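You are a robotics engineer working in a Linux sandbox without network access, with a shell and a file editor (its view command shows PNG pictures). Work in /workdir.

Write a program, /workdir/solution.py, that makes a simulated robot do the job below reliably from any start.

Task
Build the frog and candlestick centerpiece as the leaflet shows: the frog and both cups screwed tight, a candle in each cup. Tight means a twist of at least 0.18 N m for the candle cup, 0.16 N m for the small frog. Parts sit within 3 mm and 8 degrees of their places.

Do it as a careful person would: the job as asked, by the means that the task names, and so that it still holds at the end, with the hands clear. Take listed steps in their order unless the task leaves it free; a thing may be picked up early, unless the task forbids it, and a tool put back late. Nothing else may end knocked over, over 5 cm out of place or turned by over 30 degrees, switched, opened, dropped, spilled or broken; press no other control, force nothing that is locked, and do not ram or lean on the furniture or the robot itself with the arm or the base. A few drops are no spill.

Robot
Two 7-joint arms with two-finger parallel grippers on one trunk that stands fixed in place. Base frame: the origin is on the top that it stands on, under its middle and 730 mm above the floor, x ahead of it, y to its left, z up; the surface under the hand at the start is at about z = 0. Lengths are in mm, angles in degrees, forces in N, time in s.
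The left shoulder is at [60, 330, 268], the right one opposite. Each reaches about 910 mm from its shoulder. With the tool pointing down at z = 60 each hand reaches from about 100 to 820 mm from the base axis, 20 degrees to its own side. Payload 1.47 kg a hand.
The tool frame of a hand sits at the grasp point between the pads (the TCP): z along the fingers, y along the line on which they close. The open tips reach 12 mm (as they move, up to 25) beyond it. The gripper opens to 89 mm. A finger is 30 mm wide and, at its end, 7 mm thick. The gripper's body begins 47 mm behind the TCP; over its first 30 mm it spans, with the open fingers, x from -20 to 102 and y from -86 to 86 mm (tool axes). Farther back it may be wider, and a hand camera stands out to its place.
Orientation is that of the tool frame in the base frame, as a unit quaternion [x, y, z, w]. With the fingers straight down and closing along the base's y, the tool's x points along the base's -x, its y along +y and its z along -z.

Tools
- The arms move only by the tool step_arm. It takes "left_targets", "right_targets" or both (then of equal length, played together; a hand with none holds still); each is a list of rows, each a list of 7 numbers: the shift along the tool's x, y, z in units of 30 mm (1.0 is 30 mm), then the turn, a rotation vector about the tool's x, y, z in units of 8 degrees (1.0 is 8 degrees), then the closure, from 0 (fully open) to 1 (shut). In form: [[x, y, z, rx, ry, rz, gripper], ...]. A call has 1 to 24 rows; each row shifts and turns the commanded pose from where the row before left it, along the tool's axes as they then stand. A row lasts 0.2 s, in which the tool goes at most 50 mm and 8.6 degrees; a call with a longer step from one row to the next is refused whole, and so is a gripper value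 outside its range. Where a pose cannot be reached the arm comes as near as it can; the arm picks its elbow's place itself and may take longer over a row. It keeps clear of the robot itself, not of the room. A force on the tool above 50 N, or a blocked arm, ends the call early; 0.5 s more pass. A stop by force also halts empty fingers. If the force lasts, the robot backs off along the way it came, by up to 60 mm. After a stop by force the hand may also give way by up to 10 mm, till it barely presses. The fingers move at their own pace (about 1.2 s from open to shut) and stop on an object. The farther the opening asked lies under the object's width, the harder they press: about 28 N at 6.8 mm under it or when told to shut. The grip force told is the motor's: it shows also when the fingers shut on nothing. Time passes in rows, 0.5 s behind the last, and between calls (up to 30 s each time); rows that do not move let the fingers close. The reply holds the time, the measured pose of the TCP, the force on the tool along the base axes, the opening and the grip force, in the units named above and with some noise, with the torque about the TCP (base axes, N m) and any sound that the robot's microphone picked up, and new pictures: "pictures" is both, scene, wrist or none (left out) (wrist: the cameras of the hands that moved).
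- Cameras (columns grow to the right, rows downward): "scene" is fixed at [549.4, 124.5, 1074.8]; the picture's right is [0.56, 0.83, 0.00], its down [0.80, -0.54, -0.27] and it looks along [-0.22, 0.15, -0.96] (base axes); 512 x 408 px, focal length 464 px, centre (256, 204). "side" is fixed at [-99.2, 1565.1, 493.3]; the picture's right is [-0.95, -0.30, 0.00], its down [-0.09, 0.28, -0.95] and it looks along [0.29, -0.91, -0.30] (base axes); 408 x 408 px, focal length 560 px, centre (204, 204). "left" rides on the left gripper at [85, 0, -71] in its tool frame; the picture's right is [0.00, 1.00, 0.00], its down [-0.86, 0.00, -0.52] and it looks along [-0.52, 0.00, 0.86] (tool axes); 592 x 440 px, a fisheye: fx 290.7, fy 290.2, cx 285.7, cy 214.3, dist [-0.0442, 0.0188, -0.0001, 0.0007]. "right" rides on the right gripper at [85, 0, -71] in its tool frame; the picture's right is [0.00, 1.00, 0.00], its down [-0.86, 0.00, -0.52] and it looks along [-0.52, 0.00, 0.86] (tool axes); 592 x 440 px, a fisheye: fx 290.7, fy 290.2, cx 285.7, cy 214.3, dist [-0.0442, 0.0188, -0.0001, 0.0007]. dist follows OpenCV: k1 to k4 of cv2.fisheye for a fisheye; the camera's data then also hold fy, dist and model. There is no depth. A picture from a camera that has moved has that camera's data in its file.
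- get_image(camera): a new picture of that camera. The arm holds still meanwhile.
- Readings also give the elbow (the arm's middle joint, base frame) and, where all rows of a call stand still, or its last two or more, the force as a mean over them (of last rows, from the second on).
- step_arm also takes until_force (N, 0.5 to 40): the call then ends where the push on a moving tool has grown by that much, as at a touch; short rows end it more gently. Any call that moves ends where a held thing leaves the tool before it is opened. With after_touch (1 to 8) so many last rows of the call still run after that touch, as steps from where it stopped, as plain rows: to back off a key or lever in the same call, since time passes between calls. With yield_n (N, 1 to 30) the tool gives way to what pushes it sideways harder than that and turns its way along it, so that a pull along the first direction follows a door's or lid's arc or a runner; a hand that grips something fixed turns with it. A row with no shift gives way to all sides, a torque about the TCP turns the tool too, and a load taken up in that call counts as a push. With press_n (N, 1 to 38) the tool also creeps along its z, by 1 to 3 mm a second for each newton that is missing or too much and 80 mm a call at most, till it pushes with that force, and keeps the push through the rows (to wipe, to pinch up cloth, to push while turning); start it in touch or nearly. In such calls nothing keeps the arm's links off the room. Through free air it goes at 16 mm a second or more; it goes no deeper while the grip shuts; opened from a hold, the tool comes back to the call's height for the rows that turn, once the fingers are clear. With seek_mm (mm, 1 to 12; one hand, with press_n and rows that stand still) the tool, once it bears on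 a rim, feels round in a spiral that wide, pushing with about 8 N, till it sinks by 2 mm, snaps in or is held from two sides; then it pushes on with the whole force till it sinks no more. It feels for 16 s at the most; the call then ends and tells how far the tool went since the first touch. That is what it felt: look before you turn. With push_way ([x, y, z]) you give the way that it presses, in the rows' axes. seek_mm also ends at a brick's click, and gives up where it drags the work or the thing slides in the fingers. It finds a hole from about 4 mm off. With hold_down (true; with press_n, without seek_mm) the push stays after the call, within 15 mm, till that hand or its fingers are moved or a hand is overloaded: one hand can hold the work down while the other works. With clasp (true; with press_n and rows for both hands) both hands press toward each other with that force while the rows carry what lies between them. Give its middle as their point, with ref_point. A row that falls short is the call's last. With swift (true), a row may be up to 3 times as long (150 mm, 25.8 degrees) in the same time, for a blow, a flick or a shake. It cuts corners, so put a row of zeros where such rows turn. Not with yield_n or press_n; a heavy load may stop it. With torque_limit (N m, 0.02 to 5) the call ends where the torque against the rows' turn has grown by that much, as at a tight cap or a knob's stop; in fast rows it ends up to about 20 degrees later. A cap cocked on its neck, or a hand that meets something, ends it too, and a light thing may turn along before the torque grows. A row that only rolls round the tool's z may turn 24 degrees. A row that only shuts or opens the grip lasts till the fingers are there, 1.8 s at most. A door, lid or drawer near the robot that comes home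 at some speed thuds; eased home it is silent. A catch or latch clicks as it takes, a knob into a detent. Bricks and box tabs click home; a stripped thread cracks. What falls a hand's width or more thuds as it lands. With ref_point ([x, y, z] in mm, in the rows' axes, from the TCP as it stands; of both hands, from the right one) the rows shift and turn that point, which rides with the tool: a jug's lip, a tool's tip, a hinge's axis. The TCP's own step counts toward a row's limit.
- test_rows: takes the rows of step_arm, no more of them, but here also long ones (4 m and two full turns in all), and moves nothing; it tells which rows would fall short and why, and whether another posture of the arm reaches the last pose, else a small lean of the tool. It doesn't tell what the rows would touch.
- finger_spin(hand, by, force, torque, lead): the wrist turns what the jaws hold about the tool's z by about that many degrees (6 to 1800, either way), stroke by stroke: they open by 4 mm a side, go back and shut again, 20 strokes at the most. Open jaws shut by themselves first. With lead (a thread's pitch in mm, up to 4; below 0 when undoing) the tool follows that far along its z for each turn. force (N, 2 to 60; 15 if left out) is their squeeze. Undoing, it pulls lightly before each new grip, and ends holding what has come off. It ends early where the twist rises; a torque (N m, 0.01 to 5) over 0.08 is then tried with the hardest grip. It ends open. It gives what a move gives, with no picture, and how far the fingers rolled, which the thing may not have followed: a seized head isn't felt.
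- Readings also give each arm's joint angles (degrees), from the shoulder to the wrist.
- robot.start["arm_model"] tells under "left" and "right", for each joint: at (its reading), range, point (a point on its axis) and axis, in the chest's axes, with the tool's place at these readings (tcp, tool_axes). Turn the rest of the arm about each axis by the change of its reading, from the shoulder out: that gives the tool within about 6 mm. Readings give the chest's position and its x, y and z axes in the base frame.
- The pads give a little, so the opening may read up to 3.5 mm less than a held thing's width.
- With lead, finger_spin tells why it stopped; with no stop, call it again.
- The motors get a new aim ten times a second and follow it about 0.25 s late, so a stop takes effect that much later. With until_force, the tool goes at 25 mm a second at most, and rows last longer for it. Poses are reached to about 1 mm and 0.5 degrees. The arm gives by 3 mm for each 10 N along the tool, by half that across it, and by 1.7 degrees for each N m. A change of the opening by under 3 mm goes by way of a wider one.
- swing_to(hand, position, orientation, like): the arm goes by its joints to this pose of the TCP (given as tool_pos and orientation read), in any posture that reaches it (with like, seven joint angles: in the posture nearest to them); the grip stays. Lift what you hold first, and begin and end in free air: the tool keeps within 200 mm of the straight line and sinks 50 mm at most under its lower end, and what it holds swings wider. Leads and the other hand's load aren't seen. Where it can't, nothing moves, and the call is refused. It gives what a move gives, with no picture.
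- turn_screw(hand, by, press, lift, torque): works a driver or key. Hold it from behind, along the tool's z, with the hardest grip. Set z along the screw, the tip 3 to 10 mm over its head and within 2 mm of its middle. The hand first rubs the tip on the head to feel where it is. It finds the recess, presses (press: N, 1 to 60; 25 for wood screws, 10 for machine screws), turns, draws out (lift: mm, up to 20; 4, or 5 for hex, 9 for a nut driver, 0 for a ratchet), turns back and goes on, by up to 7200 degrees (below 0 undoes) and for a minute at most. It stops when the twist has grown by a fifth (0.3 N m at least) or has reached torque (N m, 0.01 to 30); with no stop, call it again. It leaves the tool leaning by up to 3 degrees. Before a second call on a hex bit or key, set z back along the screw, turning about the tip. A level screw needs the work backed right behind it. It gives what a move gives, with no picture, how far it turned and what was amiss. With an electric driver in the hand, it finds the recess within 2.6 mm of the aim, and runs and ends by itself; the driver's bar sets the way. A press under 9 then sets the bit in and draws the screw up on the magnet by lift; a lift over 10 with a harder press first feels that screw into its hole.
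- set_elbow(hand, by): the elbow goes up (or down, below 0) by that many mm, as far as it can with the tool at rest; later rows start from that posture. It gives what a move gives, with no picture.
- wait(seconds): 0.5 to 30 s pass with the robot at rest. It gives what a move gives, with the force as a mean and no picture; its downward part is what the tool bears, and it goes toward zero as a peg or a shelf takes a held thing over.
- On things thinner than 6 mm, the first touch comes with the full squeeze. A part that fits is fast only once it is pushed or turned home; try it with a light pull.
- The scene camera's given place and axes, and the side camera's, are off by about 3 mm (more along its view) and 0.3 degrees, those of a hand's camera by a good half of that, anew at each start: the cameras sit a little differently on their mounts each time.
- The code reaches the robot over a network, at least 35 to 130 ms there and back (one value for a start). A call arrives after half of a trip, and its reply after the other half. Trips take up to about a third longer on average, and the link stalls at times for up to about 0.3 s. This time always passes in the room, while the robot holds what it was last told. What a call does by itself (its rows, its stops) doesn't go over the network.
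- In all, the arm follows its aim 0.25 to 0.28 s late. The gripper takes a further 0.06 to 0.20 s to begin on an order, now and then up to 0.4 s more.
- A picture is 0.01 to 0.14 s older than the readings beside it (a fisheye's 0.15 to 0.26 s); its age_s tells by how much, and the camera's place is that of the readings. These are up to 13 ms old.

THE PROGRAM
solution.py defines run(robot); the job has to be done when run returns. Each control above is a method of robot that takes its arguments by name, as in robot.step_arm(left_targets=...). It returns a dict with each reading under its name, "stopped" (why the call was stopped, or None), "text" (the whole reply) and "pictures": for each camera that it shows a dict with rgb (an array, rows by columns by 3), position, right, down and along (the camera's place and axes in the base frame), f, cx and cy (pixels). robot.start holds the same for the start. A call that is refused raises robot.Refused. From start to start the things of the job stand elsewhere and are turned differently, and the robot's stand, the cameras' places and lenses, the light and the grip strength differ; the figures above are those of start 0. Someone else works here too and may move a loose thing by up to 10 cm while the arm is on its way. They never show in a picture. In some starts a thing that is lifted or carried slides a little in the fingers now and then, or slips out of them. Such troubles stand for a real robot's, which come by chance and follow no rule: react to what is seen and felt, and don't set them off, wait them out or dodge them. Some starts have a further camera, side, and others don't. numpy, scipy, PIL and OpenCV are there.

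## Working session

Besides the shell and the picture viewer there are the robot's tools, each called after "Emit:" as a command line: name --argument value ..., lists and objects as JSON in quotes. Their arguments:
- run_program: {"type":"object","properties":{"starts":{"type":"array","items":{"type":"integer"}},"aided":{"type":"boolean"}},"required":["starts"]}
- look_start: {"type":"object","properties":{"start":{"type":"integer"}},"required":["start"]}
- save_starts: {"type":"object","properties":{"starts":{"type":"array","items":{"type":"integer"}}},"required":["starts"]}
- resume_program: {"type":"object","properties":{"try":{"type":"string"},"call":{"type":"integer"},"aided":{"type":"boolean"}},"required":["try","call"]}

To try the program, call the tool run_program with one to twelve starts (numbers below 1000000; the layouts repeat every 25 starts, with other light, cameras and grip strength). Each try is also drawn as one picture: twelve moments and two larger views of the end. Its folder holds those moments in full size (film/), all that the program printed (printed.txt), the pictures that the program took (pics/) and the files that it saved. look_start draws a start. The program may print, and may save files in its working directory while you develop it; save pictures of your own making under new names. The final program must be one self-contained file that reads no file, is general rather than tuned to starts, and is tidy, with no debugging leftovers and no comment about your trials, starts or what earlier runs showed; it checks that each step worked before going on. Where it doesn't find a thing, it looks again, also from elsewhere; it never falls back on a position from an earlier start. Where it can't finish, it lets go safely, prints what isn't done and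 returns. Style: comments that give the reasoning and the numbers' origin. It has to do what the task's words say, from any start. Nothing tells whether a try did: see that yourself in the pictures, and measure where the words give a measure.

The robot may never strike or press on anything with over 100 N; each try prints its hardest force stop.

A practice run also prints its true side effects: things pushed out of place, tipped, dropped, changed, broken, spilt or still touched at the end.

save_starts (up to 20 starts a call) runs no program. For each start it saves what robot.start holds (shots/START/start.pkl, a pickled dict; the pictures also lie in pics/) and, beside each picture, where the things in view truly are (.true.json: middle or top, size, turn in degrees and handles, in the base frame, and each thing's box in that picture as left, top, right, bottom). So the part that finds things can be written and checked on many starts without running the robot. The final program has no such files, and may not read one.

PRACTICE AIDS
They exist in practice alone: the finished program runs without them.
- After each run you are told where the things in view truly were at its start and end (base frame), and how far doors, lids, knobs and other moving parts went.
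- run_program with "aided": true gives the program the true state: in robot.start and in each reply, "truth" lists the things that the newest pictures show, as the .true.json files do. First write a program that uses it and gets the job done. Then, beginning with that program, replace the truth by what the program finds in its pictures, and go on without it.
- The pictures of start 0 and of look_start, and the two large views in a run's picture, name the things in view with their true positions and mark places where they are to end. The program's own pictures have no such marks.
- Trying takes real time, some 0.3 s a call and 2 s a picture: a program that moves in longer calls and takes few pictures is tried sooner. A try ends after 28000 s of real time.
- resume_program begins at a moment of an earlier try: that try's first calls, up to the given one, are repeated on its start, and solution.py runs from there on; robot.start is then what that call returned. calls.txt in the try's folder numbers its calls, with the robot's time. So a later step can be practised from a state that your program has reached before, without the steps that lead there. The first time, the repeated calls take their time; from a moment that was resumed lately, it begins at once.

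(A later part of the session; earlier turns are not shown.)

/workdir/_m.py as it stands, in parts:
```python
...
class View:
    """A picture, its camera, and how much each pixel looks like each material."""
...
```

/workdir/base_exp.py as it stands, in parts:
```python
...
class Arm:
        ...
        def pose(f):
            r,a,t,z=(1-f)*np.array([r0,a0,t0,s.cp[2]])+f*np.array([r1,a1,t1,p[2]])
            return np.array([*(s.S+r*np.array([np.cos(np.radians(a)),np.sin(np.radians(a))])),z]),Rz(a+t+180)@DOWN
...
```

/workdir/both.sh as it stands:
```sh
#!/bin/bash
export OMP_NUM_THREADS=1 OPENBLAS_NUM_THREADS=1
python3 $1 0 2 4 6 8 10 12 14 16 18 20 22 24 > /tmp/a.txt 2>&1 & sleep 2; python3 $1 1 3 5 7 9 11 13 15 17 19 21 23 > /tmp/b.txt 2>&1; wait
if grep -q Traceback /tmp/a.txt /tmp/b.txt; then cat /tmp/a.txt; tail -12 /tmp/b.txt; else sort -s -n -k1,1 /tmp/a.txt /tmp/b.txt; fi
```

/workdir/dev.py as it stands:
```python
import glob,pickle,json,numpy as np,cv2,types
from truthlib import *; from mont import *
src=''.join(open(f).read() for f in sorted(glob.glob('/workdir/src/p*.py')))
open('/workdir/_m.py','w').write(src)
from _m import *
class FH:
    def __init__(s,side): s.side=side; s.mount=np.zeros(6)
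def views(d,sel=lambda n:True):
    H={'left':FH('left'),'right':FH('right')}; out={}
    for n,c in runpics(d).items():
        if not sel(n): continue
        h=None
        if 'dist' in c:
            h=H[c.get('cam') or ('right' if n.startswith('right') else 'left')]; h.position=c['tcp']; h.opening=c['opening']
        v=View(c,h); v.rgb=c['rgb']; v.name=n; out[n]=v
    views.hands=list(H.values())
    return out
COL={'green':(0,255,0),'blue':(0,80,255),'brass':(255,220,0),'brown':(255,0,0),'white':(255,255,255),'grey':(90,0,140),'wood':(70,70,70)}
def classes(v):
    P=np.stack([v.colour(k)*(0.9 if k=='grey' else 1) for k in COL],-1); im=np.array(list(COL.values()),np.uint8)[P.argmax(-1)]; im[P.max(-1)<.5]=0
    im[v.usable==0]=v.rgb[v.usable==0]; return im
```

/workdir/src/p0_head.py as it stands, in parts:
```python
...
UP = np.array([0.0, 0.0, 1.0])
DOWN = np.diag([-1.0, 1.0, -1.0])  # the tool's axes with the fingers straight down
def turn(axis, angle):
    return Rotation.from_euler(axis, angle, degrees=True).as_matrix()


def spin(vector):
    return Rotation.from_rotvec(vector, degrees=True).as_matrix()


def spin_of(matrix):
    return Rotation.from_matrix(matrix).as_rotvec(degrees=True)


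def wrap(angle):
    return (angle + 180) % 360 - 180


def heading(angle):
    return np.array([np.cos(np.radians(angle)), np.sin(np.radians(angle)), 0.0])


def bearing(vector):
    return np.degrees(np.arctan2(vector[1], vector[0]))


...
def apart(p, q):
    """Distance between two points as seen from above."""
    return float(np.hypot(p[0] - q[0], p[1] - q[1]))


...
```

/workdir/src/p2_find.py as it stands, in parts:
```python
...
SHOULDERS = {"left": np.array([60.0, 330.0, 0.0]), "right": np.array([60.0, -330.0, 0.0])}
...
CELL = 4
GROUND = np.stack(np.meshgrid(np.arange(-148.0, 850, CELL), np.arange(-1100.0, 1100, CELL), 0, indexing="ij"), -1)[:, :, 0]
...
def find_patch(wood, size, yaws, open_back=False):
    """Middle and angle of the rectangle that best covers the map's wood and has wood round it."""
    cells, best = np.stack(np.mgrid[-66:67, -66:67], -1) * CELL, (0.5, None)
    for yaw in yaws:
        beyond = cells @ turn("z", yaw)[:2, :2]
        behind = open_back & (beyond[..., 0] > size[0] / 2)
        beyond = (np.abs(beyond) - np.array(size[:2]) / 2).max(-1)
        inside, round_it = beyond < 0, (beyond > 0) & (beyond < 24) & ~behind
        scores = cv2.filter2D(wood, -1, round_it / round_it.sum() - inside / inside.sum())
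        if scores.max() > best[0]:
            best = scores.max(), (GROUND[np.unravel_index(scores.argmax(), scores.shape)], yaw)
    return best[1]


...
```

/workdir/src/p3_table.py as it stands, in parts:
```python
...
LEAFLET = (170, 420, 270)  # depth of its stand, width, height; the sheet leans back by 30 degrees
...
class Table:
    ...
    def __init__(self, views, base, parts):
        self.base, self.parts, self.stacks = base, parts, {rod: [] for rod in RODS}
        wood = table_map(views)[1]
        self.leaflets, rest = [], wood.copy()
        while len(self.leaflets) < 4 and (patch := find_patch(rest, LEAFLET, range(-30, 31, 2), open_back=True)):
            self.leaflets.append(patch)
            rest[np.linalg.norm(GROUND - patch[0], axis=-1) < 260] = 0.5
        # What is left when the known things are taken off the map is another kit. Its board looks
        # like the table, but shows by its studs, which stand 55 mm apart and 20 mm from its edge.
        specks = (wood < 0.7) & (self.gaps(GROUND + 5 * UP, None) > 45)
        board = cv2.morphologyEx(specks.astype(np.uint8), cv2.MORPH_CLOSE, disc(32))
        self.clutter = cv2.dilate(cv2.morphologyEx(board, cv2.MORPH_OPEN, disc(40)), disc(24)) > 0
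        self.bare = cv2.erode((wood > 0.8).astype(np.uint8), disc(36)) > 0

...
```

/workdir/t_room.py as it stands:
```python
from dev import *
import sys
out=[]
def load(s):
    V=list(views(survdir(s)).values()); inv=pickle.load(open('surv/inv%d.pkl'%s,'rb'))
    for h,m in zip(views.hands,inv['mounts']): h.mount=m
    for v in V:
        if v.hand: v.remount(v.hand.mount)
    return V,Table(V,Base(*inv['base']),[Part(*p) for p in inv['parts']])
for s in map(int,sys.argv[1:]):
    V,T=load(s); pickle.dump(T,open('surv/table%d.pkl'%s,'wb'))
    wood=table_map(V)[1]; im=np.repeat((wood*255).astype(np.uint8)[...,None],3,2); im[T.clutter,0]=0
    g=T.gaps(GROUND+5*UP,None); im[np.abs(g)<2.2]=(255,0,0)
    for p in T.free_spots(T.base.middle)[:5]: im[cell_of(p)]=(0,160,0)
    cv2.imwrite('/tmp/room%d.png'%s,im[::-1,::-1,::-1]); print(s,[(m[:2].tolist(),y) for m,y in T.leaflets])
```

View /workdir/view/a.png

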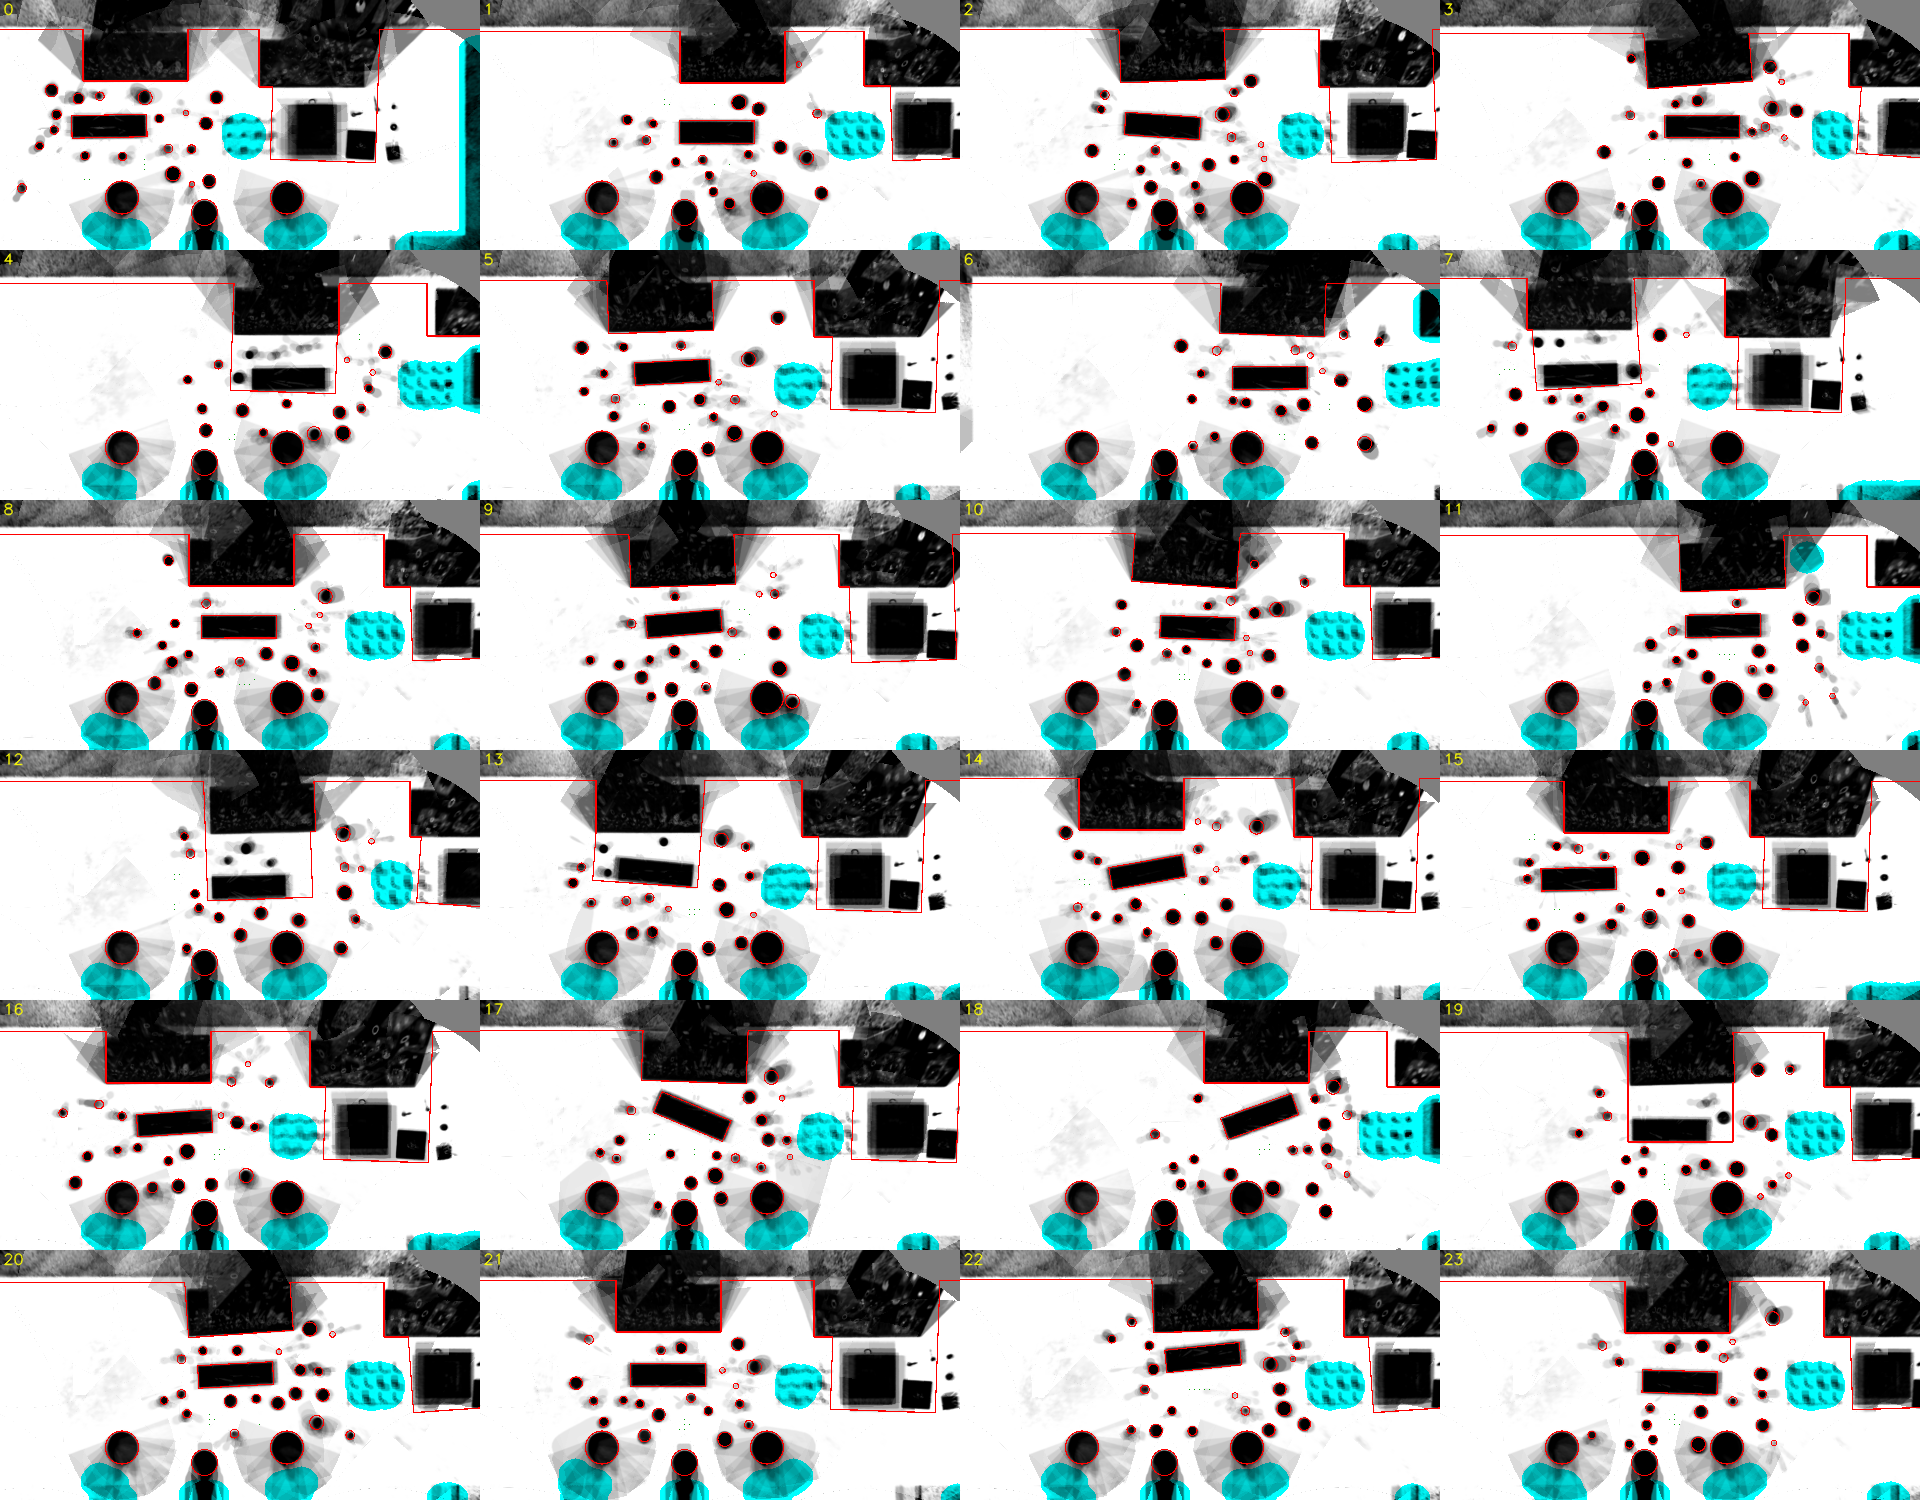

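```bash
cd /workdir && python3 - <<'E'
s=open('src/p3_table.py').read()
s=s.replace('''        self.leaflets, rest = [], wood.copy()
''','''        self.leaflets, rest = [], np.where(GROUND[..., 0] > base.middle[0] + 70, wood, 1)
''')
s=s.replace("rest[np.linalg.norm(GROUND - patch[0], axis=-1) < 260] = 0.5","rest[np.abs(GROUND[..., 1] - patch[0][1]) < 260] = 1")
s=s.replace("find_patch(rest, LEAFLET, range(-30, 31, 2), open_back=True)","find_patch(rest, LEAFLET, range(-30, 31, 2), True)")
open('src/p3_table.py','w').write(s)
s=open('src/p2_find.py').read()
s=s.replace("* CELL, (0.5, None)","* CELL, (0.55, None)")
open('src/p2_find.py','w').write(s)
E
cat > src/p4_hand.py <<'E'


# ------------------------------------------------------------------------------------- the arms

MOST_TWIST = 130  # the last joint ends at 175, and the elbow's swing adds up to 40 to it


class Setback(Exception):
    """A move did not go as planned; the step is begun afresh."""


def tool_axes(yaw, lean=0.0):
    """The tool's axes with its camera toward yaw; a lean tips the wrist that way too."""
    return turn("z", yaw + 180) @ turn("y", -lean) @ DOWN


def blend(start, end, stride):
    """Poses along a straight move, at most stride mm and 8 degrees apart."""
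    rotation = spin_of(start[1].T @ end[1])
    count = max(1, int(np.ceil(max(np.linalg.norm(end[0] - start[0]) / stride, np.linalg.norm(rotation) / 8))))
    return [(start[0] + share * (end[0] - start[0]), start[1] @ spin(share * rotation))
            for share in np.arange(1, count + 1) / count]


class Hand:
    """One arm. aim is its commanded pose, from which the rows of the next call count."""

    def __init__(self, robot, side):
        self.robot, self.side, self.shoulder = robot, side, SHOULDERS[side]
        self.outward = np.sign(self.shoulder[1])
        self.mount, self.load = np.zeros(6), None
        self.read(robot.start, resync=True)
        self.closure = 1 - min(self.opening / 89, 1)

    def read(self, reply, resync):
        self.position, self.force, self.joints = (np.array(reply[f"{self.side}_{key}"])
                                                  for key in ("tool_pos", "ft_force", "joint angles"))
        self.axes = Rotation.from_quat(reply[f"{self.side}_orientation"]).as_matrix()
        self.opening, self.stopped = reply[f"{self.side}_opening"], reply["stopped"]
        if resync:
            self.aim = self.position, self.axes

    def rows(self, poses):
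        return [[*(axes.T @ (position - start) / 30).tolist(), *(spin_of(axes.T @ turned) / 8).tolist(), self.closure]
                for (start, axes), (position, turned) in zip([self.aim, *poses], poses)]

    def follow(self, poses, **options):
        """Moves through the poses. True if a touch, or anything else, ended the move early."""
        for first in range(0, len(poses), 24):
            some = poses[first:first + 24]
            reply = self.robot.step_arm(**{f"{self.side}_targets": self.rows(some)}, pictures="none", **options)
            self.aim = some[-1]
            # After these the arm takes its measured pose for the commanded one.
            self.read(reply, reply["stopped"] or "out of reach" in reply["text"] or {"press_n", "yield_n"} & set(options))
            if self.stopped:
                return True
        return False

    def go(self, position, axes=None, stride=45, rest=0, **options):
        end = position, self.aim[1] if axes is None else axes
        return self.follow(blend(self.aim, end, stride) + [end] * rest, **options)

    def settle(self, position, axes, within=0.4, **options):
        """A move ends up to 4 mm off; a few small corrections bring that under half a millimetre."""
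        for _ in range(4):
            error, twist = self.position - position, spin_of(axes.T @ self.axes)
            if np.abs(error).max() < within and np.abs(twist).max() < 0.6:
                break
            self.aim = position + 0.7 * error, axes @ spin(0.7 * twist)
            if self.go(position, axes, **options):
                return True
        self.aim = position, axes
        return False

    def open_to(self, opening):
        self.closure = float(np.clip(1 - opening / 89, 0, 1))

    def fingers(self, opening):
        self.open_to(opening)
        self.follow([self.aim])

    def look(self):
        return View(self.robot.get_image(camera=self.side)["pictures"][self.side], self)

    def round_shoulder(self, azimuth, radius, height, twist):
        """A pose with the fingers down; twist 0 has the camera facing away from the shoulder."""
        return self.shoulder + radius * heading(azimuth) + height * UP, tool_axes(azimuth + twist)

    def polar(self, pose):
        azimuth = bearing(pose[0] - self.shoulder)
        return np.array([azimuth, apart(pose[0], self.shoulder), pose[0][2], wrap(bearing(pose[1][:, 0]) - azimuth)])

    def arc(self, end, pace=1.0):
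        """Poses round the shoulder to an upright pose, so that the wrist never passes close to it
        and the last joint turns the way that it can. A pace over 1 turns the wrist late."""
        first, last = self.polar(self.aim), self.polar(end)
        first[3] = self.joints[6] + wrap(first[3] - self.joints[6])
        shares = np.linspace(0, 1, 200)[:, None]
        path = first + np.column_stack([shares, shares, shares, shares ** pace]) * (last - first)
        places = self.shoulder + path[:, 1:2] * heading(path[:, 0]) + path[:, 2:3] * UP
        places[:, 0] = np.minimum(places[:, 0], max(self.aim[0][0], end[0][0], 450))  # short of the leaflets
        yaws = path[:, 0] + path[:, 3]
        effort = np.cumsum([0, *np.maximum(np.linalg.norm(np.diff(places, axis=0), axis=1) / 45, np.abs(np.diff(yaws)) / 7.5)])
        marks = np.linspace(0, effort[-1], int(effort[-1]) + 2)[1:]
        return [(np.array([np.interp(mark, effort, column) for column in places.T]), tool_axes(np.interp(mark, effort, yaws)))
                for mark in marks]

    def reaches(self, positions, axes):
        """By test_rows, the wrist (280 mm behind the TCP) must stay 205 mm from the shoulder's axis,
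        and the joint before it (76 mm inboard) within 650 mm of the shoulder."""
        wrist = positions - 280 * axes[..., 2] - self.shoulder
        radius = np.hypot(wrist[..., 0], wrist[..., 1])
        return (radius > 205) & (np.hypot(radius - 76, wrist[..., 2] - 268) < 650) & (wrist[..., 0] > -0.45 * radius)

    def can_follow(self, poses):
        return "every row" in self.robot.test_rows(**{f"{self.side}_targets": self.rows(poses)})["text"]
E
python3 - <<'E'
h=open('/workdir/src/p0_head.py').read()
h=h.replace("return np.array([np.cos(np.radians(angle)), np.sin(np.radians(angle)), 0.0])","return np.stack([np.cos(np.radians(angle)), np.sin(np.radians(angle)), 0.0 * angle], -1)")
open('/workdir/src/p0_head.py','w').write(h)
E
./both.sh t_room.py
```

```text
0 [([608.0, 276.0], 0), ([584.0, -428.0], 0)]
1 [([600.0, -192.0], 0), ([588.0, -928.0], 0)]
2 [([608.0, -32.0], 2), ([584.0, -828.0], 0)]
3 [([592.0, -216.0], 4), ([584.0, -1028.0], 0)]
4 [([592.0, -328.0], 0), ([588.0, -1100.0], 0)]
5 [([604.0, 96.0], 2), ([584.0, -728.0], 0)]
6 [([592.0, -432.0], -2)]
7 [([584.0, -532.0], 0), ([612.0, 260.0], 0)]
8 [([588.0, -148.0], 0), ([584.0, -928.0], 0)]
9 [([588.0, 8.0], 2), ([584.0, -828.0], 0)]
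10 [([592.0, -84.0], -4), ([588.0, -928.0], 0)]
11 [([572.0, -352.0], 2), ([584.0, -1100.0], 0)]
12 [([600.0, -232.0], 2), ([584.0, -1032.0], 0)]
13 [([604.0, 144.0], 0), ([584.0, -680.0], 0)]
14 [([612.0, 132.0], 0), ([584.0, -728.0], 0)]
15 [([600.0, 112.0], 0), ([584.0, -632.0], 0)]
16 [([600.0, 184.0], 0), ([584.0, -632.0], 0)]
17 [([604.0, -40.0], -2), ([584.0, -828.0], 0)]
18 [([584.0, -1100.0], 0), ([600.0, -368.0], 0)]
19 [([596.0, -148.0], 2), ([584.0, -928.0], 0)]
20 [([596.0, -140.0], 4), ([584.0, -928.0], 0)]
21 [([604.0, 64.0], 0), ([584.0, -728.0], 0)]
22 [([608.0, -164.0], 2), ([584.0, -928.0], 0)]
23 [([600.0, -132.0], 0), ([584.0, -928.0], 0)]
24 [([552.0, 64.0], 2), ([532.0, -724.0], 0)]
```

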